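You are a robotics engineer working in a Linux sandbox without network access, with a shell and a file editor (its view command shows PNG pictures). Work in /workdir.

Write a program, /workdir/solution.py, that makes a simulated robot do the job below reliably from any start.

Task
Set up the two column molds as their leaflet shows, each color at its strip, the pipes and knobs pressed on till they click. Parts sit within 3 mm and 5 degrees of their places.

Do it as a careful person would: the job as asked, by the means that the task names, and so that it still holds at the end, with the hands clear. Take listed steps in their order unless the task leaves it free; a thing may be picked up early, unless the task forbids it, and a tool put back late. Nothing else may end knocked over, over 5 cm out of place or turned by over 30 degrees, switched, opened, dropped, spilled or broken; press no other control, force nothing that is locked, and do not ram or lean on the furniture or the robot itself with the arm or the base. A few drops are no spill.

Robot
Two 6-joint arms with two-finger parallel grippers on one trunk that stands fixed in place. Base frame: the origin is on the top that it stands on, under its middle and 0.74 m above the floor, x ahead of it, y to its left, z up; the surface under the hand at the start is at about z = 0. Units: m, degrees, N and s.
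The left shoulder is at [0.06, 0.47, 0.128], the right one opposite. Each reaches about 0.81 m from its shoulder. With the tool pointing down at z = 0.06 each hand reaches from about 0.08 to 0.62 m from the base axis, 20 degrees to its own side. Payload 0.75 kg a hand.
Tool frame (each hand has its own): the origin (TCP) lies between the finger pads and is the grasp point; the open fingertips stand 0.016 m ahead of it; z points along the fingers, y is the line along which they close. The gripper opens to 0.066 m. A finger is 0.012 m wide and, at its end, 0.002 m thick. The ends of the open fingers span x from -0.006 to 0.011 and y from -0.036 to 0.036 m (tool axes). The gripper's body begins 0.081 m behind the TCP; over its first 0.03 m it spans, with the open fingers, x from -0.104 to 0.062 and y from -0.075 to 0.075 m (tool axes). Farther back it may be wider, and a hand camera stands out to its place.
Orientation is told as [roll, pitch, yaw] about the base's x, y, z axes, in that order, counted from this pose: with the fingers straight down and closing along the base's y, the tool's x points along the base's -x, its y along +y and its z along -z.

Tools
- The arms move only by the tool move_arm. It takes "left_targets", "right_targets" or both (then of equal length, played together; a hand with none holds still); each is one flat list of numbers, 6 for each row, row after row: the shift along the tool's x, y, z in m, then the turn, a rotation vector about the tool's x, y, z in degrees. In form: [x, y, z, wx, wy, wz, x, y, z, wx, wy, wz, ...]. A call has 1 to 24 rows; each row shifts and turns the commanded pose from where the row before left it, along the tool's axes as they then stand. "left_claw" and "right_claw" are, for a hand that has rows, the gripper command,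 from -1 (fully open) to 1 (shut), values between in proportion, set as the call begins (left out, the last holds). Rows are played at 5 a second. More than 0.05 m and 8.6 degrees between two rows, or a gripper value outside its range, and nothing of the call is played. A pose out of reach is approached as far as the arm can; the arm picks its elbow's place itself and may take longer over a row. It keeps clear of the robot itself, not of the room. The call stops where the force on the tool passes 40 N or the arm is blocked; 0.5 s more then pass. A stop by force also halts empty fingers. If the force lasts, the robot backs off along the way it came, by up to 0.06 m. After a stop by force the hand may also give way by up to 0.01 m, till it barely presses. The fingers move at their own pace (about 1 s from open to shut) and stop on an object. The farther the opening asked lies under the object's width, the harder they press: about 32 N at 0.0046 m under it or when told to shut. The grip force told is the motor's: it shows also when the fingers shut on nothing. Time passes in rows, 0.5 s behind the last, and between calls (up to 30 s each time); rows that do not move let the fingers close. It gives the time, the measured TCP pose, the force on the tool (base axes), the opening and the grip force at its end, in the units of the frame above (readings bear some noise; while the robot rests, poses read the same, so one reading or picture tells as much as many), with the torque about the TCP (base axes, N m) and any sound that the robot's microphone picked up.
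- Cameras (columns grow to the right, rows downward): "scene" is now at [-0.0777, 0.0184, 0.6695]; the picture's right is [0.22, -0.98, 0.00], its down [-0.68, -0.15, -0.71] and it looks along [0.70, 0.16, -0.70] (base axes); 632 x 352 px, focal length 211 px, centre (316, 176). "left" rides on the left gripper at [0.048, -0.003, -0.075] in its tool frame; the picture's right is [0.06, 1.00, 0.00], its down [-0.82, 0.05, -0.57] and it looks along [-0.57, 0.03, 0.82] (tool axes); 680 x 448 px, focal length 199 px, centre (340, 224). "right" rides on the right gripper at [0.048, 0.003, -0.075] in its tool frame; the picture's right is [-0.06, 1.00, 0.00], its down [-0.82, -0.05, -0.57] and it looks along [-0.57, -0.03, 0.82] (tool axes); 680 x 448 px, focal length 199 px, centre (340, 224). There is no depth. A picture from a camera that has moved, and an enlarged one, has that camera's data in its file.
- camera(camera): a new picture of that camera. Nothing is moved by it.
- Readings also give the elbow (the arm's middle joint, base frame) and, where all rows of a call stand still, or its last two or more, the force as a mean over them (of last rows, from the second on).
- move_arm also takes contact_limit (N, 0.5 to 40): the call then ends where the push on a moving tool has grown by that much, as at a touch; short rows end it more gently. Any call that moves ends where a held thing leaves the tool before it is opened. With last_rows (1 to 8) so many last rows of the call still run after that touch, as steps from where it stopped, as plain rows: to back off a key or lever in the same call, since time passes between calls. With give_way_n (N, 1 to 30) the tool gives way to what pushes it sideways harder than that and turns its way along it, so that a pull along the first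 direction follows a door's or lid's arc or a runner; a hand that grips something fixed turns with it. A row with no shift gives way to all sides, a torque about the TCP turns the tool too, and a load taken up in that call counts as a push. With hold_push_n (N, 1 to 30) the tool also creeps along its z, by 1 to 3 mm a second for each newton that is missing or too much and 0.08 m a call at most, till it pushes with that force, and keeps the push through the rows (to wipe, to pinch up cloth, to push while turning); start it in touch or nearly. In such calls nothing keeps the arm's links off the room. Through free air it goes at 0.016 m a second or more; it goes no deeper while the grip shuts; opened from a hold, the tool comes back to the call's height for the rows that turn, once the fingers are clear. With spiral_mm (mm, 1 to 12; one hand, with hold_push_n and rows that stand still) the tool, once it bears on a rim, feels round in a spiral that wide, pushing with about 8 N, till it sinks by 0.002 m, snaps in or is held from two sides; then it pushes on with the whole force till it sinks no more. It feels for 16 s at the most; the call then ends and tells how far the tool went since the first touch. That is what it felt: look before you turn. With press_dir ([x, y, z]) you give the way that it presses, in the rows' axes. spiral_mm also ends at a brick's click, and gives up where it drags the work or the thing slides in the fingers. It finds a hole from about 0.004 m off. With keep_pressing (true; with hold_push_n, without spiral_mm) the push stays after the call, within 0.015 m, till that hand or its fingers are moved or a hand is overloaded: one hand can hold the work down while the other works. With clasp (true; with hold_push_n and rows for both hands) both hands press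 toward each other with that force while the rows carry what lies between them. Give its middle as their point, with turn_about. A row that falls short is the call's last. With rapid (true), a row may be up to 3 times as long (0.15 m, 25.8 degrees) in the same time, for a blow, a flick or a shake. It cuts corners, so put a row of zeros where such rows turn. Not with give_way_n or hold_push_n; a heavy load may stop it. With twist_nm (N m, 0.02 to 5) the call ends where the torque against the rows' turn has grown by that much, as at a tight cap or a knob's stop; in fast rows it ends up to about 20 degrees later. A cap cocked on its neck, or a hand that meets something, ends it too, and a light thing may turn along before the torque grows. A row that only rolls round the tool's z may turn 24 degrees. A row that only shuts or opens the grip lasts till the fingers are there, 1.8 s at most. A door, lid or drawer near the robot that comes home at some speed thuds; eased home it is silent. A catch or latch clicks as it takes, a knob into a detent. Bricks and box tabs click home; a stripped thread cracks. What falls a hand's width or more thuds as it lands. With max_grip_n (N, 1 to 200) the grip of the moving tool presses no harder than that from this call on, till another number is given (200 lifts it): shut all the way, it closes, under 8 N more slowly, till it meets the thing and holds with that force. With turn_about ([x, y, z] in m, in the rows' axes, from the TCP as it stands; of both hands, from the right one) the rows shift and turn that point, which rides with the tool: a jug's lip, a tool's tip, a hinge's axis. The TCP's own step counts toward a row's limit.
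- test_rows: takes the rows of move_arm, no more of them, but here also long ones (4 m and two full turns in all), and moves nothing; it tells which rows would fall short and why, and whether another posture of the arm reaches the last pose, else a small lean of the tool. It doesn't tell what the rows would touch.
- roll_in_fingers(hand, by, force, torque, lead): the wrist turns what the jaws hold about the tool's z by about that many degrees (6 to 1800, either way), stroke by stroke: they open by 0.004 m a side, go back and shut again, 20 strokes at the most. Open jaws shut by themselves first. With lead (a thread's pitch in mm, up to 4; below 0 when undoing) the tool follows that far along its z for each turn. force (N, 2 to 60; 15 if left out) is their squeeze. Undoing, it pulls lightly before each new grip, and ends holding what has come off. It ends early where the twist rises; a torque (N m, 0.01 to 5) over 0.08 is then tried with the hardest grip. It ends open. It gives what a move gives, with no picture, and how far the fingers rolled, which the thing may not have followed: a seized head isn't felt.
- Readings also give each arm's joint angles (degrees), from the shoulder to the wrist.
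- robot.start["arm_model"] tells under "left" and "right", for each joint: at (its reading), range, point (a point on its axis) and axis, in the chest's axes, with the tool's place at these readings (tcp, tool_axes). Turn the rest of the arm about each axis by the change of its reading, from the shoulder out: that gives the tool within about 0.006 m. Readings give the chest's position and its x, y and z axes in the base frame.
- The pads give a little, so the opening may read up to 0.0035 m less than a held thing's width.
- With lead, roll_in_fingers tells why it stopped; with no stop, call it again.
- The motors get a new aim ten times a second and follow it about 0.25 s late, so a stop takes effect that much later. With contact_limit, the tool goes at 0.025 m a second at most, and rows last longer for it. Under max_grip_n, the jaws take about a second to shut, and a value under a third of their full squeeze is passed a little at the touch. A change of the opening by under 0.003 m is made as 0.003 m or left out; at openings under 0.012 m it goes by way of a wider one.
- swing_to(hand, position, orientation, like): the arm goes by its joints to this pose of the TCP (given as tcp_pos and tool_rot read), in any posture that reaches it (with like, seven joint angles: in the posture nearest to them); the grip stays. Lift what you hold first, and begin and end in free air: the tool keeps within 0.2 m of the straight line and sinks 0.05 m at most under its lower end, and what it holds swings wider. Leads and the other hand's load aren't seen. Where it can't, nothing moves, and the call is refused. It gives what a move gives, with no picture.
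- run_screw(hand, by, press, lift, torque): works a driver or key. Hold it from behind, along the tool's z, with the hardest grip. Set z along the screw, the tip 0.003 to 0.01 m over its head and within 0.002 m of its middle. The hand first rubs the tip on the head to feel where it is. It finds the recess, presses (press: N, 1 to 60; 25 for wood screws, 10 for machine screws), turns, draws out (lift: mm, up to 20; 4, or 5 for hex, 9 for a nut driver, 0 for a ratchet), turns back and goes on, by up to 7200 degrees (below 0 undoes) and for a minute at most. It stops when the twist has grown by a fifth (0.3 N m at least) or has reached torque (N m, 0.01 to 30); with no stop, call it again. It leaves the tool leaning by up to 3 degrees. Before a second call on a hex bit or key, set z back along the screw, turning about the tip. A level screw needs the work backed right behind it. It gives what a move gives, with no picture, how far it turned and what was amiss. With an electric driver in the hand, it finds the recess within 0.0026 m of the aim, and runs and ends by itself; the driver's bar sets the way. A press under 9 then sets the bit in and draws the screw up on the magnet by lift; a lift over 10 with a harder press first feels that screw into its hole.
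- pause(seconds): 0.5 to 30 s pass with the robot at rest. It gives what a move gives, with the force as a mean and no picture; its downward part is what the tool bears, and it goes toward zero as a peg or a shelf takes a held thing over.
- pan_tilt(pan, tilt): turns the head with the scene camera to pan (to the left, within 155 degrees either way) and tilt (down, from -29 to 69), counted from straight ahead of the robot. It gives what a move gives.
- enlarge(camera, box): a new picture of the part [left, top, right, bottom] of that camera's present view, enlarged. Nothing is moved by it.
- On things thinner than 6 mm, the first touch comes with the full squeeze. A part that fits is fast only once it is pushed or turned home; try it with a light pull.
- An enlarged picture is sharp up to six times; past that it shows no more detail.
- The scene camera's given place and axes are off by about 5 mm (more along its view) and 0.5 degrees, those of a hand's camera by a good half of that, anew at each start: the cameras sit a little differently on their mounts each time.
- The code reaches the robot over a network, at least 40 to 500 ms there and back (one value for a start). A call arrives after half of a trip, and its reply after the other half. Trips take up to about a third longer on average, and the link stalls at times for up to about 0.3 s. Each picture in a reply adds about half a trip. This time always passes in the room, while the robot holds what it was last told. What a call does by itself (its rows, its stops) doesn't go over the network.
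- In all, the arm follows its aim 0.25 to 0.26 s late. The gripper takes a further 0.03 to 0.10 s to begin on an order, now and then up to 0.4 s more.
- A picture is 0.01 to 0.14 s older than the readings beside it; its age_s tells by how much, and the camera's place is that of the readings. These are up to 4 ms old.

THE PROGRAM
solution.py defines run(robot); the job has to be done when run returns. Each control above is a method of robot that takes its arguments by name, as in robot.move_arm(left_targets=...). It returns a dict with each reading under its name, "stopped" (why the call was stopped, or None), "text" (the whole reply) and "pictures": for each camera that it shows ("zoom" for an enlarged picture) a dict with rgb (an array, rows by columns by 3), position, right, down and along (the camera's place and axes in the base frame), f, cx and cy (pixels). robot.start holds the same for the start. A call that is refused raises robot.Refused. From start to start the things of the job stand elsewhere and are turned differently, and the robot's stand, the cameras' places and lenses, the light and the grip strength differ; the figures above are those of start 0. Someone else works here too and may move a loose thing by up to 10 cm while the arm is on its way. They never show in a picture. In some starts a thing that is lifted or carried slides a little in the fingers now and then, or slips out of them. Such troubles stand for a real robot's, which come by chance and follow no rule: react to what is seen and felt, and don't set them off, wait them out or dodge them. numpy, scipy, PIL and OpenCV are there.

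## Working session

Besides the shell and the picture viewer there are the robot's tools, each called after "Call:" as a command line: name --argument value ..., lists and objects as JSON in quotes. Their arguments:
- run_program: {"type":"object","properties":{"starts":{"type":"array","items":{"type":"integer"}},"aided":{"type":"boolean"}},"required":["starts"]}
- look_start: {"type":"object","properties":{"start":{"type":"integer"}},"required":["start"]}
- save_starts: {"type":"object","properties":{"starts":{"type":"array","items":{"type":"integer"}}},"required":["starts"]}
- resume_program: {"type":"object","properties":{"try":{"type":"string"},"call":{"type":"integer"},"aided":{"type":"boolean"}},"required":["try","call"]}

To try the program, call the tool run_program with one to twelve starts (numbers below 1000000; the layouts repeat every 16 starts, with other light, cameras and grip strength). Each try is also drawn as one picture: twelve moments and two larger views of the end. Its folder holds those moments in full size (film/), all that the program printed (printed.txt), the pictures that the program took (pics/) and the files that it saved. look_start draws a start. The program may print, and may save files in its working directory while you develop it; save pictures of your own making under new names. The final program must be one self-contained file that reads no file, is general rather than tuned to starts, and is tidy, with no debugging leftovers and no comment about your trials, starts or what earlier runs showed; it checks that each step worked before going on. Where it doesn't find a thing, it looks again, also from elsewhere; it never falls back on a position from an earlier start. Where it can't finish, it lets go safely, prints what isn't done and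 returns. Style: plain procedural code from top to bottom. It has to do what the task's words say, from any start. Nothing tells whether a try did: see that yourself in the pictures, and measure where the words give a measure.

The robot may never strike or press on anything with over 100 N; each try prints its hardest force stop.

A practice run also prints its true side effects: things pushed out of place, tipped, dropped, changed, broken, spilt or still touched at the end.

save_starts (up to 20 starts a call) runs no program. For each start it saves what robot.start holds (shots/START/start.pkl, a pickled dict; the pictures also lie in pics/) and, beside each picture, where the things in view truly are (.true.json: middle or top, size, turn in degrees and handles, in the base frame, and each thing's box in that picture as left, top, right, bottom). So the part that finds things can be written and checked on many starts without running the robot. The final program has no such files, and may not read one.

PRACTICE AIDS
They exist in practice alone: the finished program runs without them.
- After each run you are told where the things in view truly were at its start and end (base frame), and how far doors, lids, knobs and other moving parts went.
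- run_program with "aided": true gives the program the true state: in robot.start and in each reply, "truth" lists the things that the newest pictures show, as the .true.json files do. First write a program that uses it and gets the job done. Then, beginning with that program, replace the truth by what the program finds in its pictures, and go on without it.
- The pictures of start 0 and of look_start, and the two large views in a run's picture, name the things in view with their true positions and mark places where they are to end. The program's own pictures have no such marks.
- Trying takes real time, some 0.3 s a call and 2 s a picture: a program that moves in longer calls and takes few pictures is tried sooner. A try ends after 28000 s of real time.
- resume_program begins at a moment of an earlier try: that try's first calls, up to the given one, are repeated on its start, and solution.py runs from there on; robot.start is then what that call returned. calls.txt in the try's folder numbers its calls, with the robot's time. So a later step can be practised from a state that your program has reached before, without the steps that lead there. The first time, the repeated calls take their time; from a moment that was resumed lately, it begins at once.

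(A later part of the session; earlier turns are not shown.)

```bash
cd /workdir; for d in runs/032_*; do awk -v r=${d:14} '/ plan screen/{p=$4" "$5" "$6} /steer/{st=$0} / dip screen|no entry screen/{sub(/.*steer/,"",st); print r,p,"|",st,"|",$0}' $d/log.txt; done | cut -c1-190 | sed 's/dip screen//'
```

```text
108 blue left -7.50 |  [-1.1 -0.6 0.4] [-0.525 -0.107] 6.80 | 219  [1.3 0.6 -0.5] [0.0 -0.1 -5.8] [-1.8 2.4 0.2]
108 pink left 7.50 |  [-0.9 -0.8 0.0] [0.446 -0.012] 8.41 | 258  [1.4 1.1 0.1] [0.5 0.5 -7.3] [-0.9 1.1 0.0]
109 blue left -15.00 |  [-1.1 -0.8 -0.3] [0.11 -0.75] 8.57 | 197  [1.1 0.5 0.3] [0.2 -0.0 -4.5] [0.7 -0.2 1.8]
109 pink left 0.00 |  [-1.1 -0.7 0.1] [-0.261 -0.205] 7.14 | 236  [1.2 0.9 -0.1] [-0.6 -0.4 -2.7] [0.6 -1.0 2.4]
110 blue left -7.50 |  [-0.73 -0.63 0.03] [0.034 -0.028] 8.87 | 225  [4.1 4.6 0.2] [-7.9 7.4 -2.3] [-1.8 1.4 -1.2]
110 blue left -7.50 |  [-0.73 -0.63 0.03] [0.034 -0.028] 8.87 | 225 no entry screen 0 [-7.9 7.4 -2.3] [-1.8 1.4 -1.2]
110 blue left -7.50 |  [-1.0 -0.9 0.0] [0.267 -0.120] 7.94 | 232  [1.4 1.2 -0.1] [-0.4 0.6 -5.9] [0.100 0.600 0.200]
110 pink left 0.00 |  [-0.44 -0.68 0.17] [-0.11 0.84] 9.83 | 275  [0.72 0.90 0.20] [1.7 -0.4 -5.9] [-1.8 1.0 0.3]
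111 blue left -15.00 |  [-1.0 -0.7 -0.2] [0.221 0.597] 9.69 | 213  [1.4 0.8 0.3] [-0.3 -0.3 -5.5] [0.5 -0.3 1.3]
111 pink left 0.00 |  [-1.1 -1.2 0.4] [0.80 -0.37] 6.12 | 248  [1.6 1.3 -0.3] [-0.1 0.6 -5.8] [-1.3 1.4 -0.1]
116 blue left -22.50 |  [-0.69 -0.22 -0.82] [-0.19 0.78] 8.87 | 234 no entry screen 0 [3.0 -2.8 2.1] [-3.9 6.6 3.1]
116 blue left -22.50 |  [-1.0 -0.6 -0.3] [0.25 -0.66] 9.64 | 242  [2.3 1.4 0.5] [-0.9 3.4 -9.7] [-3.2 6.9 -4.0]
116 pink left 0.00 |  [-1.2 -0.9 -0.0] [0.0 0.9] 7.46 | 283  [1.5 1.0 -0.0] [-0.2 0.8 -5.3] [-0.3 -0.6 2.0]
117 blue left -15.00 |  [-1.0 -1.0 -0.3] [0.9 -0.2] 9.54 | 201  [1.1 0.8 0.9] [0.4 1.5 -6.8] [-0.600 -0.600 0.500]
117 pink left 0.00 |  [-1.3 -1.2 -0.1] [0.531 -0.432] 7.15 | 235  [1.9 1.7 0.1] [-0.2 1.1 -7.8] [-0.50 0.70 0.50]
119 blue left -22.50 |  [-0.8 -0.7 -1.4] [-0.1 -1.3] 9.54 | 241  [1.4 0.5 1.3] [-1.0 -0.1 -5.9] [-0.7 4.2 -1.3]
119 pink left 0.00 |  [-1.1 -1.0 0.1] [0.70 -0.13] 6.30 | 275  [1.3 1.1 -0.1] [-0.6 0.3 -3.0] [-1.2 0.8 0.1]
120 blue left 0.00 |  [-0.83 -0.79 -0.05] [0.376 0.485] 7.32 | 216 no entry screen 0 [1.4 0.2 0.2] [-2.4 2.5 5.3]
120 blue left 0.00 |  [-0.81 -0.80 0.13] [-0.187 0.353] 8.82 | 225  [0.9 1.0 -0.1] [0.8 0.1 -4.4] [-0.80 0.60 -0.40]
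120 pink left 0.00 |  [-0.9 -1.1 -0.0] [0.166 -0.132] 7.16 | 260  [1.3 1.5 0.2] [-0.2 0.6 -5.2] [-0.300 0.000 -0.500]
121 blue left -22.50 |  [-1.0 -0.5 -0.6] [0.129 0.341] 10.50 | 235  [1.2 1.3 1.0] [1.9 -0.4 -7.3] [-1.2 3.4 -0.7]
121 pink left 0.00 |  [-1.2 -0.8 -0.1] [-0.402 -0.227] 10.39 | 278  [1.6 1.5 0.1] [-1.0 0.4 -7.2] [-1.9 2.5 -0.7]
122 blue left -15.00 |  [-0.67 -0.79 -0.59] [-0.429 -0.017] 7.72 | 217  [1.3 1.0 0.5] [1.6 0.2 -7.6] [-2.4 3.5 -2.1]
122 pink left 0.00 |  [-0.9 -0.8 0.2] [-0.096 0.443] 10.02 | 252  [1.3 1.2 -0.1] [-0.6 -0.2 -4.5] [-1.7 2.3 -2.1]
123 blue left -15.00 |  [-0.73 -0.61 -0.64] [-0.549 0.464] 7.10 | 205  [1.3 0.6 0.5] [-0.2 -0.5 -6.5] [-2.4 2.7 -1.9]
123 pink left 0.00 |  [-1.1 -0.8 -0.1] [-0.263 0.308] 7.84 | 239  [1.3 0.9 0.1] [-0.7 -1.4 -5.1] [1.2 -0.2 1.5]
```

```bash
cd /workdir && cp -r src tmp/src_ctx8b && wc -l src/*.py && cat dev/build.sh && cat src/p1_head.py src/p2*.py
```

```text
  155 src/p1_head.py
  147 src/p2_arm.py
  297 src/p3_edges.py
  219 src/p4_find.py
  290 src/p5_plan.py
  332 src/p6_look.py
  378 src/p7_handle.py
   82 src/p8_job.py
 1900 total
#!/bin/bash
# build.sh [nsteps] [checkpoint]   |  build.sh final
cd /workdir
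if [ "$1" = final ]; then cat src/p*.py | grep -v '#D$' > solution.py
else (cat src/p*.py dev/tail.py $3; echo "NSTEPS=${1:-99}"; echo "RESUME='${2:+/workdir/$2}'") > solution.py; fi
python3 -m py_compile solution.py && wc -l solution.py
"""Sets up the two column molds in the leaflet's order: cups, pipes, screens, guide bar, knobs.

Parts are found by colour in the head camera and measured by fitting their edges. The stand is the
reference that all three cameras and both arms are calibrated against. Units: m, rad, N.
"""
import re
from collections import Counter
from functools import lru_cache, partial
from itertools import compress, dropwhile, product
from types import SimpleNamespace as Record

import cv2
import numpy as np
from scipy import ndimage
from scipy.optimize import least_squares
from scipy.spatial import ConvexHull
from scipy.spatial.transform import Rotation

DEG = np.pi / 180
UP = np.array([0.0, 0.0, 1.0])

# The kit. A part's frame has z up, as assembled, and its origin in the middle of its foot.
STAND_HALF_WIDTH, STAND_HALF_LENGTH, STAND_HEIGHT, PLINTH_HEIGHT = 0.042, 0.089, 0.022, 0.009
SEAT_OFFSET, RECESS_RADIUS, RECESS_DEPTH = 0.046, 0.0289, 0.01
STRIP_NEAR, STRIP_FAR, STRIP_HALF_LENGTH = -0.0402, -0.0318, 0.0182
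CUP_RADIUS, CUP_BORE, CUP_HEIGHT, CUP_CHAMFER, CUP_FLOOR = 0.028, 0.0253, 0.024, 0.0012, 0.006
PIPE_RADIUS, PIPE_BORE, PIPE_LENGTH, PIPE_CHAMFER = 0.025, 0.0224, 0.1, 0.0002
DISC_RADIUS, DISC_HEIGHT = 0.0212, 0.0035
ROD_RADIUS, ROD_LENGTH, ROD_TIP_RADIUS, ROD_TAPER = 0.004, 0.142, 0.0025, 0.002
BAR_HALF_WIDTH, BAR_HALF_LENGTH, BAR_HEIGHT, HOLE_RADIUS = 0.011, 0.08, 0.015, 0.00495
LUG_HALF_WIDTH, LUG_HALF_LENGTH, LUG_HEIGHT = 0.009, 0.0195, 0.004
KNOB_RADIUS, KNOB_HEIGHT, KNOB_ROUNDING, KNOB_BORE_DEPTH = 0.011, 0.02, 0.002, 0.012

# The arms.
SHOULDER = np.array([0.06, 0.47, 0.128])
UPPER_ARM, FOREARM, HAND_LENGTH = np.array([0.05955, 0.0, 0.3]), 0.3, 0.1998
FLANGE_TO_TOOL = np.array([[0.0, 0.0, 1.0], [0.0, 1.0, 0.0], [-1.0, 0.0, 0.0]])
TOOL_DOWN = np.diag([-1.0, 1.0, -1.0])
JOINT_LOW = np.array([-100, -26, 24, -100, 15, -170]) * DEG
JOINT_HIGH = np.array([100, 66, 165, 100, 121, 170]) * DEG
PARKED = np.array([0, -15, 85, 0, 90, 0]) * DEG
STIFFNESS = np.array([60.0, 230.0, 235.0, 60.0, 150.0, 30.0])
SAG_PER_LEVER = np.array([0, 2.6, 1.3, 4.5, 1.7, 0]) * DEG
JOINT_PLAY = np.array([0.16, 0.6, 0.3, 0.12, 0.15, 0.14]) * DEG
FULL_OPENING = 0.066

# Corners of a finger in tool axes, y counted outward from the opening: four at the tip, four at the root.
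FINGER = np.array([[-0.0019, 0.0, 0.0147], [0.0079, 0.0, 0.0147], [-0.0019, 0.0015, 0.0147], [0.0079, 0.0015, 0.0147],
                   [-0.024, 0.0061, -0.046], [0.02, 0.0061, -0.046], [-0.02, 0.0285, -0.046], [0.0199, 0.0285, -0.046]])
FINGER_CARRIAGE = ([-0.025, 0.0, -0.08], [0.024, 0.029, -0.042])
FINGER_RAIL = ([-0.038, -0.075, -0.1], [0.03, 0.075, -0.078])

# The other bulk of a hand, as boxes in tool axes: motor, depth camera, hand camera.
HAND_BOXES = (([-0.04, -0.022, -0.135], [0.02, 0.022, -0.1]), ([-0.112, -0.021, -0.137], [-0.06, 0.021, -0.095]),
              ([0.03, -0.014, -0.1], [0.062, 0.014, -0.07]))

# The table is mapped on this grid. Things on it that are no part of the kit count as this high.
GRID_STEP = 0.004
GRID_X, GRID_Y = np.arange(-0.1, 0.8, GRID_STEP), np.arange(-0.6, 0.76, GRID_STEP)
TABLE = np.stack(np.broadcast_arrays(GRID_X[:, None], GRID_Y, 0.0), -1)
CLUTTER_HEIGHT, LEAFLET_HEIGHT, LEAFLET_SLOPE = 0.04, 0.27, np.tan(19 * DEG)

# How each kind is held: the width between the fingers, the spare room on each side when they open, the height
# of the pinch on the part and its depth in the tool, the squeeze, the tool's best tilt from the part's axis,
# and the share of its edges that have to show before the fingers close.
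HOLDS = {
    "cup": Record(width=0.056, spare=0.005, height=0.018, depth=0.01, force=12, tilt=0, support=0.7),
    "pipe": Record(width=0.05, spare=0.008, height=0.058, depth=0.007, force=30, tilt=45, support=0.65),
    "screen": Record(width=0.008, spare=0.011, height=0.124, depth=0.007, force=20, tilt=0, support=0.7),
    "fallen screen": Record(width=0.008, spare=0.007, height=0.071, depth=0.011, force=20, tilt=60, support=0.7),
    "bar": Record(width=0.022, spare=0.008, height=0.0105, depth=0.01, force=20, tilt=0, support=0.75),
    "bar on edge": Record(width=0.0105, spare=0.005, height=0.006, depth=0.009, force=20, tilt=0, support=0.75),
    "knob": Record(width=0.022, spare=0.008, height=0.012, depth=0.009, force=30, tilt=0, support=0.7),
}
PINCH_X, HOVER = 0.002, 0.06
AWKWARD = 10

# Where each kind ends: the height of its foot, the kind that takes it, how far above that it is first looked at,
# its slant as it enters, and whether it is pressed on till it clicks.
CUP_FOOT = STAND_HEIGHT - RECESS_DEPTH
PIPE_FOOT = CUP_FOOT + CUP_FLOOR
SEATS = {
    "cup": Record(height=CUP_FOOT, onto="stand", staging=0.025, slant=6 * DEG, clicks=False),
    "pipe": Record(height=PIPE_FOOT, onto="cup", staging=0.025, slant=0, clicks=True),
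    "screen": Record(height=PIPE_FOOT, onto="pipe", staging=0.02, slant=5 * DEG, clicks=False),
    "bar": Record(height=PIPE_FOOT + PIPE_LENGTH - LUG_HEIGHT, onto="screen", staging=0.04, slant=0, clicks=False),
    "knob": Record(height=PIPE_FOOT + ROD_LENGTH - KNOB_BORE_DEPTH, onto="screen", staging=0.06, slant=0, clicks=True),
}
PRESS_FORCES = (5, 10, 15, 20, 25, 30)
PARTS = [("screen", "pink"), ("screen", "blue"), ("knob", "pink"), ("knob", "blue"), ("bar", "tan"),
         ("pipe", "grey"), ("pipe", "grey"), ("cup", "grey"), ("cup", "grey")]
STEPS = [(kind, colour) for kind in SEATS for colour in ([None] if kind == "bar" else ["blue", "pink"])]
ATTEMPTS = 14
HEAD_DIRECTIONS = ((12, 58), (28, 52), (-5, 52))

world = Record()


class Trouble(Exception):
    """A step did not work."""


# ---------------------------------------------------------------- poses


def spin(axis, angle):
    """Rotation matrices about the x (0), y (1) or z (2) axis."""
    angle = np.asarray(angle, float)
    i, j = (axis + 1) % 3, (axis + 2) % 3
    R = np.zeros(angle.shape + (3, 3))
    R[..., axis, axis] = 1
    R[..., i, i] = R[..., j, j] = np.cos(angle)
    R[..., j, i] = np.sin(angle)
    R[..., i, j] = -np.sin(angle)
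    return R


def pose(position=(0, 0, 0), R=np.eye(3)):
    position = np.asarray(position, float)
    T = np.zeros(np.broadcast_shapes(position.shape[:-1], R.shape[:-2]) + (4, 4))
    T[..., :3, :3], T[..., :3, 3], T[..., 3, 3] = R, position, 1
    return T


def inverse(T):
    return np.linalg.inv(T)


def carry(T, points):
    return np.asarray(points) @ np.swapaxes(T[..., :3, :3], -1, -2) + (T[..., None, :3, 3] if T.ndim > 2 else T[:3, 3])


def shifted(T, shift):
    return pose(T[..., :3, 3] + shift, T[..., :3, :3])


def nudged(T, twist):
    """The pose turned about its origin by twist[:3] and shifted by twist[3:]."""
    return pose(T[:3, 3] + twist[3:], Rotation.from_rotvec(twist[:3]).as_matrix() @ T[:3, :3])


def twist_between(start, end):
    return np.r_[Rotation.from_matrix(end[:3, :3] @ start[:3, :3].T).as_rotvec(), end[:3, 3] - start[:3, 3]]


def length(vectors):
    return np.linalg.norm(vectors, axis=-1)


def unit(vectors):
    return vectors / (length(vectors)[..., None] + 1e-12)


def lean(T):
    return np.arccos(np.clip(T[2, 2], -1, 1))


# ---------------------------------------------------------------- arm kinematics


def chain(arm, q):
    """Tool pose, points on the six joint axes and their directions, for joint angles as read."""
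    q = np.asarray(q)
    turret = spin(2, arm.sign * q[..., 0])
    upper = turret @ spin(1, q[..., 1])
    fore = upper @ spin(1, q[..., 2] - np.pi / 2)
    rolled = fore @ spin(0, arm.sign * q[..., 3])
    flange = rolled @ spin(1, q[..., 4]) @ spin(0, arm.sign * q[..., 5])
    elbow = arm.shoulder + upper @ UPPER_ARM
    wrist = elbow + FOREARM * fore[..., 0]
    shoulder = np.broadcast_to(arm.shoulder, elbow.shape)
    points = [shoulder, shoulder, elbow, wrist, wrist, wrist]
    axes = [arm.sign * turret[..., 2], turret[..., 1], turret[..., 1],
            arm.sign * fore[..., 0], rolled[..., 1], arm.sign * flange[..., 0]]
    return pose(wrist + HAND_LENGTH * flange[..., 0], flange @ FLANGE_TO_TOOL), np.array(points), np.array(axes)


def tool_pose(arm, q=None):
    """Where the tool truly is, as far as the calibration knows."""
    return arm.correction @ chain(arm, (arm.q if q is None else q) + arm.offsets)[0]


def joints_for(arm, T):
    """Joint angles that truly bring the tool to the poses T; NaN where they are out of reach."""
    T = inverse(arm.correction) @ T
    wrist = T[..., :3, 3] - HAND_LENGTH * T[..., :3, 2] - arm.shoulder
    heading, radius, height = np.arctan2(wrist[..., 1], wrist[..., 0]), length(wrist[..., :2]), wrist[..., 2]
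    reach, upper = length(wrist), length(UPPER_ARM)
    rise = np.arctan2(height, radius) + np.arccos(np.clip((upper**2 + reach**2 - FOREARM**2) / (2 * upper * reach), -1, 1))
    slope = np.arctan2(height - upper * np.sin(rise), radius - upper * np.cos(rise))
    shoulder = np.arctan2(UPPER_ARM[2], UPPER_ARM[0]) - rise
    M = np.swapaxes(spin(2, heading) @ spin(1, -slope), -1, -2) @ T[..., :3, :3] @ FLANGE_TO_TOOL.T
    q = np.stack([arm.sign * heading, shoulder, np.pi / 2 - shoulder - slope,
                  arm.sign * np.arctan2(M[..., 1, 0], -M[..., 2, 0]), np.arccos(np.clip(M[..., 0, 0], -1, 1)),
                  arm.sign * np.arctan2(M[..., 0, 1], M[..., 0, 2])], -1) - arm.offsets
    reached = (reach < upper + FOREARM - 0.003) & np.all((q > JOINT_LOW - 2 * DEG) & (q < JOINT_HIGH + 2 * DEG), -1)
    return np.where(reached[..., None], q, np.nan)


def jacobian(arm, q, point):
    """Turn of the tool and shift of a point that rides with it, for a turn of each joint."""
    _, points, axes = chain(arm, q)
    return np.c_[axes, np.cross(axes, point - points)].T


def read_joints(arm, reply):
    """The joint angles, refined with the finer readings of the tool's pose and the elbow."""
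    q = np.delete(np.array(reply[arm.side + "_joint angles"], float), 2) * DEG
    turn = Rotation.from_euler("xyz", reply[arm.side + "_tool_rot"], degrees=True).as_matrix()
    T, points, _ = chain(arm, q)
    miss = twist_between(T, pose(reply[arm.side + "_tcp_pos"], turn @ TOOL_DOWN))
    at_elbow = jacobian(arm, q, points[2])[3:] * [1, 1, 0, 0, 0, 0]
    weights = np.r_[np.ones(9), np.full(6, 6.0)]
    A = np.vstack([np.eye(6), jacobian(arm, q, T[:3, 3]), at_elbow])
    b = np.r_[np.zeros(6), miss, reply[arm.side + "_elbow"] - points[2]]
    return q + np.linalg.lstsq(A * weights[:, None], b * weights, rcond=None)[0]


def new_arm(side, start):
    sign = -1 if side == "left" else 1
    arm = Record(side=side, sign=sign, shoulder=SHOULDER * [1, -sign, 1], offsets=np.zeros(6), mounting=pose(), correction=pose(),
                 sag=np.zeros(6), play=JOINT_PLAY, opening=start[side + "_grip_width"], held=None, sightings=[], lens_doubt=0.003)
    arm.q = read_joints(arm, start)
    arm.aim = arm.q + 0.8 * lag_at(arm, arm.q)[0]
    arm.lens = inverse(tool_pose(arm)) @ camera_pose(start["pictures"][side])
    return arm


# ---------------------------------------------------------------- arm motion


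def rows_along(arm, aims, pace):
    """Rows for move_arm that take the commanded joint angles through the given ones."""
    rows, last = [], arm.aim
    for aim in aims:
        count = 1
        while True:
            poses = chain(arm, np.linspace(last, aim, count + 1))[0]
            steps = inverse(poses[:-1]) @ poses[1:]
            turns = Rotation.from_matrix(steps[:, :3, :3]).as_rotvec(degrees=True)
            excess = max(length(steps[:, :3, 3]).max() / pace, length(turns).max() / min(8, 250 * pace))
            if excess <= 1:
                break
            count = int(count * excess) + 1
        rows += np.c_[steps[:, :3, 3], turns].tolist()
        last = aim
    return rows


def drive(arm, aims, pace=0.04, touching=False, **options):
    """Commands the joints through aims, at most pace metres a row. Tells whether that ran unstopped."""
    rows, before, stopped = rows_along(arm, aims, pace), arm.q, None
    while rows and not stopped:
        batch, rows = rows[:24], rows[24:]
        reply = world.robot.move_arm(**{arm.side + "_targets": [x for row in batch for x in row]}, **options)
        stopped = reply["stopped"]
        heard(reply)  #D
        world.clicked = world.clicked or bool(re.search("heard:.*(snap|click)", reply["text"]))
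    arm.q, arm.opening = read_joints(arm, reply), reply[arm.side + "_grip_width"]
    arm.force = np.array(reply[arm.side + "_ft_force"])  #D
    trace(arm, before, arm.aim, aims[-1], touching, stopped)  #D
    last_step = aims[-1] - [arm.aim, *aims][-2]
    arm.aim = arm.q + lag_at(arm, arm.q)[0] if stopped else aims[-1]
    if not stopped and not touching:
        learn_lag(arm, arm.q - before, last_step)
    if arm.held is not None and not holds(arm):
        arm.held.T, arm.held.fell, arm.held = None, True, None
        raise Trouble("it slipped out of the fingers")
    return not stopped


def holds(arm):
    return abs(arm.opening - arm.hold.width) < 0.0045


def lag_at(arm, q):
    """How far the joints trail their command at q: by the sag under the hand's weight, and by the play of their friction."""
    T, points, _ = chain(arm, q)
    lever = jacobian(arm, q, (points[3] + T[:3, 3]) / 2)[5]
    return arm.sag + SAG_PER_LEVER * lever, arm.play * [1, max(-lever[1], 0.15) / 0.4, 1, 1, 1, 1]


def learn_lag(arm, moved, last_step):
    """Corrects sag and play by how far the joints trail their command after a move through free air."""
    sag, play = lag_at(arm, arm.q)
    excess = arm.aim - arm.q - sag
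    way = np.where(np.abs(moved) > 0.1 * DEG, np.sign(moved), np.sign(excess) * (np.abs(excess) > play))
    way *= way * last_step >= [0, 1e-6, 0, 0, 0, 0]
    surprise = np.clip(excess - way * play, -DEG, DEG) * np.abs(way)
    arm.sag = arm.sag + surprise * np.where(np.abs(moved) > 3 * DEG, 0.2, 0.3)
    arm.play = np.clip(arm.play + 0.06 * way * surprise, 0.5 * JOINT_PLAY, 2 * JOINT_PLAY)


def aim_for(arm, q, last=None):
    """The command that brings the joints from last to q in spite of their sag and friction."""
    step, (sag, play) = q - (arm.q if last is None else last), lag_at(arm, q)
    return q + sag + play * np.where(np.abs(step) > 0.02 * DEG, np.sign(step), 0)


def set_grip(arm, opening, force=200):
    claw = float(np.clip(1 - 2 * opening / FULL_OPENING, -1, 1))
    drive(arm, [arm.aim], touching=True, max_grip_n=force, **{arm.side + "_claw": claw})
```

```bash
cd /workdir && cat src/p7*.py
```

```text
# ---------------------------------------------------------------- fine motion


def glide(arm, goal, pace=0.012, touching=False, **options):
    """Moves the tool along a straight line to the pose goal; with a contact limit, as far as that lets it."""
    start = tool_pose(arm)
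    way = twist_between(start, goal)
    count = int(length(way[3:]) / pace) + 1
    q = joints_for(arm, np.array([nudged(start, way * (i + 1) / count) for i in range(count)]))
    if np.isnan(q).any():
        raise Trouble("a pose is out of reach")
    arrived = drive(arm, [aim_for(arm, now, last) for now, last in zip(q, [arm.q, *q])], pace + 0.004, touching, **options)
    note("  glide", twist_between(tool_pose(arm), goal)[:3] / DEG, twist_between(tool_pose(arm), goal)[3:] * 1000)  #D
    if not arrived and not options:
        raise Trouble("the hand met something")


def steer(arm, offset, goal, gap, tolerance, turn_tolerance=3 * DEG):
    """Brings the frame that rides at offset on the tool to gap above goal.

    It is lined up so that lowering the shoulder alone, which disturbs the other joints least, lands it on goal.
    Returns the sideways miss of that landing.
    """
    weights = 1 / np.array([1.2 * DEG, 1.2 * DEG, turn_tolerance / 2, 0.0002, 0.0002, 0.0002])
    reluctance = np.diag(1 / (np.array([3, 100, 0.6, 0.8, 1, 2]) * DEG))
    for attempt in range(12):
        T = tool_pose(arm) @ offset
        J, error = jacobian(arm, arm.q, T[:3, 3]), twist_between(T, goal)
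        left = error - J[:, 1] * error[5] / J[5, 1]
        miss, height = length(left[3:5]), -error[5]
        note("  steer", left[:3] / DEG, left[3:5] * 1000, height * 1000)  #D
        level = length(left[:2]) < 1.3 * DEG * (1 + attempt / 5) and abs(left[2]) < turn_tolerance
        if (miss < tolerance * (1 + attempt / 5) and level and abs(height - gap) < 0.0025) or attempt == 11:
            return miss
        step = np.linalg.lstsq(np.vstack([J * weights[:, None], reluctance]), np.r_[error * weights, np.zeros(6)], rcond=None)[0]
        step[1] += gap / J[5, 1]
        step[1] *= abs(step[1] * J[5, 1]) > 0.002
        step *= np.abs(step) > 0.04 * DEG
        drive(arm, [np.where(step, aim_for(arm, arm.q + 0.85 * step), arm.aim)], pace=0.006)


def lower_shoulder(arm, height):
    """Lowers the held part's foot towards this height by the shoulder alone."""
    foot = (tool_pose(arm) @ arm.in_hand)[:3, 3]
    q = arm.q + np.eye(6)[1] * (height - foot[2]) / jacobian(arm, arm.q, foot)[5, 1]
    drive(arm, [np.where(np.arange(6) == 1, aim_for(arm, q), arm.aim)], pace=0.003, touching=True)


def press(arm, offset, goal, force):
    """Pushes the frame at offset straight down with about this force, in line with goal. Returns its height."""
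    T = tool_pose(arm) @ offset
    q = joints_for(arm, shifted(goal, UP * (T[2, 3] - goal[2, 3])) @ inverse(offset))
    q = arm.q if np.isnan(q).any() else q
    torque, (sag, play) = -force * jacobian(arm, arm.q, T[:3, 3])[5], lag_at(arm, q)
    drive(arm, [q + sag + torque / STIFFNESS + play * np.clip(torque, -1, 1)], pace=0.004, touching=True)
    note("  press", force, twist_between(goal, tool_pose(arm) @ offset)[:3] / DEG, twist_between(goal, tool_pose(arm) @ offset)[3:] * 1000, arm.force, world.clicked)  #D
    return (tool_pose(arm) @ offset)[2, 3]


def back_off(arm):
    """Draws the fingers away from what is between them, or lifts what they hold clear, as far as the arm reaches."""
    tool, distance = tool_pose(arm), HOVER
    if arm.held is not None:
        while distance < 0.14 and distance_to(carry(tool, load_of(arm)) + distance * UP, known_bodies()).min() < 0.008:
            distance += 0.02
    for share in (1, 0.85, 0.7, 0.4):
        goal = shifted(tool, share * distance * way_out(tool))
        if not np.isnan(joints_for(arm, goal)).any():
            return glide(arm, goal, 0.008)


# ---------------------------------------------------------------- picking up


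def look_at_loose(arm, part, reach):
    """Refits a loose part in the hand's picture. Tells whether it was there.

    From the head, a fallen part may have been mistaken for its flipped self, so that is tried as well.
    """
    before, others, fits = part.T, known_bodies(part), []
    view = hand_view(arm, points_of(part), reach + 0.01)
    doubtful = part.fell and part.kind in ("cup", "bar", "knob") and reach > 0.01
    for part.T in [before, flipped(part.kind, before)] if doubtful else [before]:
        fit_on_table(view, part, others, reach, 3 * DEG, give=0.002)
        note("look", part.kind, twist_between(before, part.T)[:3] / DEG, twist_between(before, part.T)[3:] * 1000, part.support, part.shown)  #D
        keep("look" + "f" * int(part.T[:3, 2] @ before[:3, 2] < 0), view, [part], others)  #D
        if part.shown >= 20 and part.support > HOLDS[part.kind].support - 0.05 * min(len(part.refuted), 2):
            fits.append(((part.support - 0.6) * part.shown * (0.2 + holes_agree(view, part, others)), part.T))
    part.T = max(fits, key=lambda entry: entry[0])[1] if fits else before
    if part.T[:3, 2] @ before[:3, 2] < 0:
        part.colouring = 0
        raise Trouble("it lies the other way round")
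    return bool(fits)


def confirm(arm, part, reach):
    if not look_at_loose(arm, part, reach):
        refute(part)
        raise Trouble("it was not where it had been seen")


def fits_in_hand(arm, view, swing):
    """Fits of the held part, as (support, pose), from where it was after this swing in the fingers, and from the best pose near that."""
    part, tool, others, fits = arm.held, tool_pose(arm), known_bodies(), []
    pinch = pose([PINCH_X, 0, arm.hold.depth])
    swings, x, z = (grid.ravel() for grid in np.meshgrid(np.linspace(-12, 12, 17) * DEG, *[np.linspace(-0.009, 0.009, 19)] * 2))
    poses = tool @ pinch @ pose(np.c_[x, 0 * x, z], spin(1, swing + swings)) @ inverse(pinch) @ arm.in_hand
    part.T = poses[len(poses) // 2]
    for bonus, part.T in ((0.05 * (not swing), part.T), (0, poses[edge_scores(view, part, poses, others).argmax()])):
        fit([view], [part], [loose(part, np.array([1, 3, 2]) * DEG, 0.002, tool[:3, :3])], others, sigmas=(2.5, 1.5, 1, 1))
        fits.append((part.support + bonus, part.T))
    return fits


def look_in_hand(arm, view=None):
    """Measures how the held part sits between the fingers, where it may have slid or swung."""
    part, tool, before = arm.held, tool_pose(arm), arm.in_hand
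    part.T = tool @ before
    points = points_of(part)
    view = view or hand_view(arm, points, 0.015)
    fits = [(0.6, part.T), *fits_in_hand(arm, view, 0)]
    if max(support for support, _ in fits) <= 0.6:
        view = hand_view(arm, points, 0.05)
        for swing in np.array([-45, -30, -15, 15, 30, 45]) * DEG:
            fits += [(support - 0.1, T) for support, T in fits_in_hand(arm, view, swing)]
    part.support, part.T = max(fits, key=lambda entry: entry[0])
    arm.in_hand = inverse(tool) @ part.T
    note("in hand", part.kind, twist_between(before, arm.in_hand)[:3] / DEG, twist_between(before, arm.in_hand)[3:] * 1000, [f[0] for f in fits[1:]], part.shown, arm.opening)  #D
    keep("hand", view, [part])  #D


def pick_up(part, plan):
    """Takes a part by the planned grasp, guided by the hand's camera, and lifts it."""
    arm, hold = plan.arm, plan.hold

    def grasp(gap):
        return shifted(part.T @ plan.grasp, gap * way_out(part.T @ plan.grasp))

    part.T = plan.start
    set_grip(arm, opening_for(hold))
    travel(arm, joints_for(arm, grasp(HOVER)))
    confirm(arm, part, 0.014)
    glide(arm, grasp(0.028))
    confirm(arm, part, 0.005)
    steer(arm, pose(), grasp(0.022), 0.002, 0.0015, 1.5 * DEG)
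    glide(arm, grasp(0.005), 0.006)
    look_at_loose(arm, part, 0.004)
    steer(arm, pose(), grasp(0), 0, 0.0012, 1.5 * DEG)
    arm.hold, arm.in_hand = hold, inverse(tool_pose(arm)) @ part.T
    set_grip(arm, 0, hold.force)
    note("gripped", arm.opening, twist_between(inverse(plan.grasp), arm.in_hand)[:3] / DEG, twist_between(inverse(plan.grasp), arm.in_hand)[3:] * 1000)  #D
    if not holds(arm):
        set_grip(arm, opening_for(hold))
        part.colouring = np.inf
        raise Trouble("the fingers missed it")
    arm.in_hand[1, 3] -= carry(arm.in_hand @ plan.grasp, [PINCH_X, 0, hold.depth])[1]
    arm.held, arm.tries, arm.taken_at = part, 0, tool_pose(arm)
    part.origin, part.delivered, part.doubtful, part.refuted = part.T, False, False, []
    back_off(arm)
    look_in_hand(arm)


# ---------------------------------------------------------------- setting down


def stage(arm, goal, lift, slant=0.0):
    """Carries the held part to lift above goal, turned as suits the arm. Returns that turn, in the part's frame.

    A slant about the pinch lets one edge dip into a hole first, which then guides the rest like a funnel.
    That edge should face the shoulder, towards which the hand drifts as it sinks.
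    """
    part, hold = arm.held, arm.hold
    pinch = pose(R=spin(2, np.arctan2(-arm.in_hand[1, 0], arm.in_hand[1, 1])))
    slants = [pinch @ pose(R=spin(1, angle)) @ inverse(pinch) for angle in {slant, -slant}]
    turns = np.concatenate([turns_about_axis(part.kind) @ T for T in slants])
    tools = goal @ turns @ inverse(arm.in_hand)
    costs = pose_costs(arm, shifted(tools, 0.004 * UP), hold, new_body(part.kind, goal), lift - 0.004)
    if slant and part.kind == "screen":
        upright = goal @ np.array([level(T) for T in turns]) @ inverse(arm.in_hand)
        costs += pose_costs(arm, shifted(upright, 0.004 * UP), hold, new_body(part.kind, goal), 0.01)
    costs += 20 * (goal @ turns)[:, :2, 2] @ unit(goal[:2, 3] - arm.shoulder[:2]) * bool(slant)
    if not np.isfinite(costs.min()):
        raise Trouble("it can't be set down as it is held")
    travel(arm, joints_for(arm, shifted(tools[costs.argmin()], lift * UP)))
    return turns[costs.argmin()]


def release(arm):
    """Takes the strain off and opens the fingers."""
    part, hold = arm.held, arm.hold
    drive(arm, [aim_for(arm, arm.q)], pace=0.004, touching=True)
    part.T, part.colouring, arm.held = tool_pose(arm) @ arm.in_hand, np.inf, None
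    set_grip(arm, opening_for(hold), hold.force)


def set_down(arm, goal):
    """Sets the held part on the table."""
    part = arm.held
    goal = goal @ stage(arm, goal, HOVER)
    look_in_hand(arm)
    glide(arm, shifted(goal, 0.008 * UP) @ inverse(arm.in_hand))
    steer(arm, arm.in_hand, goal, 0.005, 0.004)
    lower_shoulder(arm, goal[2, 3] - 0.004)
    release(arm)
    part.T, part.fell = goal, part.fell and lean(goal) > 60 * DEG
    back_off(arm)


def put_back(arm):
    """Returns the hand to where it took its part, lowers that till it rests, and opens the fingers."""
    travel(arm, joints_for(arm, shifted(arm.taken_at, HOVER * way_out(arm.taken_at))))
    look_in_hand(arm)
    resting = arm.held.origin @ inverse(arm.in_hand)
    let_go(arm, arm.taken_at if np.isnan(joints_for(arm, resting)).any() else resting)


def let_go(arm, goal):
    glide(arm, shifted(goal, 0.02 * UP))
    glide(arm, shifted(goal, -0.003 * UP), 0.004, touching=True, contact_limit=15)
    release(arm)
    back_off(arm)


def part_for(kind, colour):
    """The part of this kind that is placed at the strip of this colour."""
    return next(part for part in world.parts if part.placed and part.kind == kind and part.seat == colour)


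def nominal_pose(kind, colour):
    return world.stand.T @ pose([0, world.seats.get(colour, 0), SEATS[kind].height])


def entry_pose(kind, colour):
    """The pose in which a part is about to enter its place, from where the parts below it truly are."""
    T = nominal_pose(kind, colour)
    if kind == "cup":
        return shifted(T, RECESS_DEPTH * UP)
    if kind == "bar":
        tips = [carry(part_for("screen", seat).T, ROD_LENGTH * UP) for seat in sorted(world.seats, key=world.seats.get)]
        along = tips[1] - tips[0]
        return pose(np.mean(tips, 0) - LUG_HEIGHT * UP, spin(2, np.arctan2(-along[0], along[1])))
    below = part_for(SEATS[kind].onto, colour)
    return pose(carry(below.T, height_of(below.kind) * UP), T[:3, :3])


def staging_height(kind, colour):
    return entry_pose(kind, colour)[2, 3] - SEATS[kind].height + SEATS[kind].staging


def locate_rod(screen, view):
    """Finds where a screen's rod stands in its pipe, if the view shows its tip from above."""
    nominal, others, eye = nominal_pose("screen", screen.seat), known_bodies(screen), view.T[:3, 3]
    tip = carry(screen.T, ring(ROD_RADIUS, ROD_LENGTH, 1)[:, :3])
    if min(unit(tip[0] - eye) @ np.c_[-UP, view.T[:3, 2]]) < 0.8:
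        return
    if hidden(tip, eye, blockers(view, others)).any() or not in_frame(view, project(view, tip)).all():
        return
    shifts = level_grid(0.003, 0.00027)
    screen.T = shifted(nominal, shifts[(edge_scores(view, screen, shifted(nominal, shifts), others) - length(shifts) / 0.002).argmax()])
    fit([view], [screen], [loose(screen, 1e-5, [0.0005, 0.0005, 1e-5])], others, sigmas=(1.5, 1, 1))
    note("rod", screen.seat, (screen.T[:3, 3] - nominal[:3, 3]) * 1000, screen.shown, screen.support)  #D
    keep("rod", view, [screen], others)  #D


def look_at_work(arm, newcomer=None):
    """Measures the hand camera's pose, the placed parts and the held part in one picture."""
    built = [part for part in world.parts if part.placed]
    for part in built:
        if part.kind in ("cup", "pipe"):
            part.T = nominal_pose(part.kind, part.seat)
    if arm.held is not None:
        arm.held.T = tool_pose(arm) @ arm.in_hand
    view = hand_view(arm, points_of(world.stand, *built, *filter(None, [arm.held])))
    slack = [(part, 4 if part is newcomer else 1) for part in built if part.kind != "screen"]
    if not sight_stand(arm, view, parts=[(part, [1e-3, 1e-3, 0.004 * k], [0.0004 * k, 0.0004 * k, 0.0001]) for part, k in slack]):
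        raise Trouble("the stand was not where it had been seen")
    if arm.held is not None:
        look_in_hand(arm, view)
        view.riders[1] = (arm.held, inverse(arm.lens) @ arm.in_hand)
    for part in built:
        if part.kind == "screen":
            locate_rod(part, view)


def height_held(arm):
    return (tool_pose(arm) @ arm.in_hand)[2, 3]


def dips_in(arm, entry, final):
    """Lowers the held part gently from entry towards final. Tells whether it went in without being held up or turned aside."""
    part, top = arm.held, entry[2, 3]
    for stroke in (0.005, 0.008):
        lower_shoulder(arm, top - stroke)
        if height_held(arm) < top - 0.003:
            break
        if stroke == 0.008 or (part.kind == "screen" and height_held(arm) > top - 0.001):
            return False
    look_in_hand(arm)
    miss = twist_between(entry, part.T)[3:]
    note("dip", part.kind, twist_between(entry, part.T)[:3] / DEG, miss * 1000, arm.force)  #D
    if miss[2] > -0.002 or length(miss[:2]) > 0.004 or lean(part.T) > lean(entry) + 3 * DEG:
        return False
    if top - final[2, 3] < 0.015:
        return True
    for goal in (shifted(entry, -0.012 * UP), shifted(final, 0.005 * UP)):
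        if goal[2, 3] < height_held(arm) - 0.003:
            glide(arm, goal @ inverse(arm.in_hand), 0.004, touching=True)
        if height_held(arm) > goal[2, 3] + 0.005:
            return False
    return True


def enter(arm, colour, turn):
    """Lines the held part up over its place and lowers it most of the way in. Returns the pose in which it is to end.

    If it keeps landing on the rim, it is aimed farther and farther round the measured place.
    """
    kind, home = arm.held.kind, nominal_pose(arm.held.kind, colour)
    gap = 0.005 + CUP_RADIUS * lean(turn)
    for attempt in range(10):
        look_at_work(arm)
        glide(arm, shifted(entry_pose(kind, colour) @ turn, (gap + 0.004) * UP) @ inverse(arm.in_hand), 0.006)
        look_at_work(arm)
        entry = shifted(entry_pose(kind, colour) @ turn, spin(2, 2.4 * attempt) @ [0.0006 * max(attempt - 1, 0) ** 0.5, 0, 0])
        final = home @ level(turn) if kind == "screen" else shifted(entry, UP * (home[2, 3] - entry[2, 3]))
        steer(arm, arm.in_hand, entry, gap + 0.001, 0.0006, (0.4 if kind == "bar" else 5) * DEG)
        if dips_in(arm, entry, final):
            note("entry", kind, attempt)  #D
            return final
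        note("no entry", kind, attempt, twist_between(entry, tool_pose(arm) @ arm.in_hand)[3:] * 1000, arm.force)  #D
        glide(arm, shifted(entry, SEATS[kind].staging * UP) @ inverse(arm.in_hand), 0.006)
    raise Trouble("it doesn't go in")


def press_home(arm, final):
    """Presses the held part down, harder and harder, till it clicks."""
    for attempt in range(3):
        for force in PRESS_FORCES:
            if world.clicked:
                return
            if press(arm, arm.in_hand, final, force) < final[2, 3] - 0.005:
                break
        if world.clicked:
            return
        drive(arm, [aim_for(arm, arm.q)], pace=0.004, touching=True)
        look_at_work(arm)
    raise Trouble("it doesn't click")


def install(arm, colour):
    """Puts the held part into its place, lets go and checks that it sits there."""
    part, seat = arm.held, SEATS[arm.held.kind]
    home = nominal_pose(part.kind, colour)
    arm.tries, world.clicked = arm.tries + 1, False
    turn = stage(arm, home, staging_height(part.kind, colour), seat.slant)
    part.delivered, part.seat = True, colour
    world.turn = turn; checkpoint("in", part.kind + str(colour))  #D
    final = enter(arm, colour, turn)
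    if part.kind == "screen":
        steer(arm, arm.in_hand, final, 0.004, 0.0006)
    for stroke in (0.001, 0.004):
        lower_shoulder(arm, final[2, 3] - stroke)
        if height_held(arm) < final[2, 3] + 0.0015:
            break
    note("lowered", twist_between(final, tool_pose(arm) @ arm.in_hand)[3:] * 1000, arm.force)  #D
    if seat.clicks:
        press_home(arm, final)
    release(arm)
    let_go_at = part.T
    part.T, part.placed, part.support = final if part.kind in ("bar", "knob") else home, True, 0.0
    back_off(arm)
    look_at_work(arm, part)
    note("placed", part.kind, colour, twist_between(home, part.T)[3:] * 1000, lean(part.T) / DEG, part.support)  #D
    if not seat.clicks and not sits_in_place(part):
        part.T, part.placed = let_go_at, False
        raise Trouble("it is not seen to sit in its place")
```

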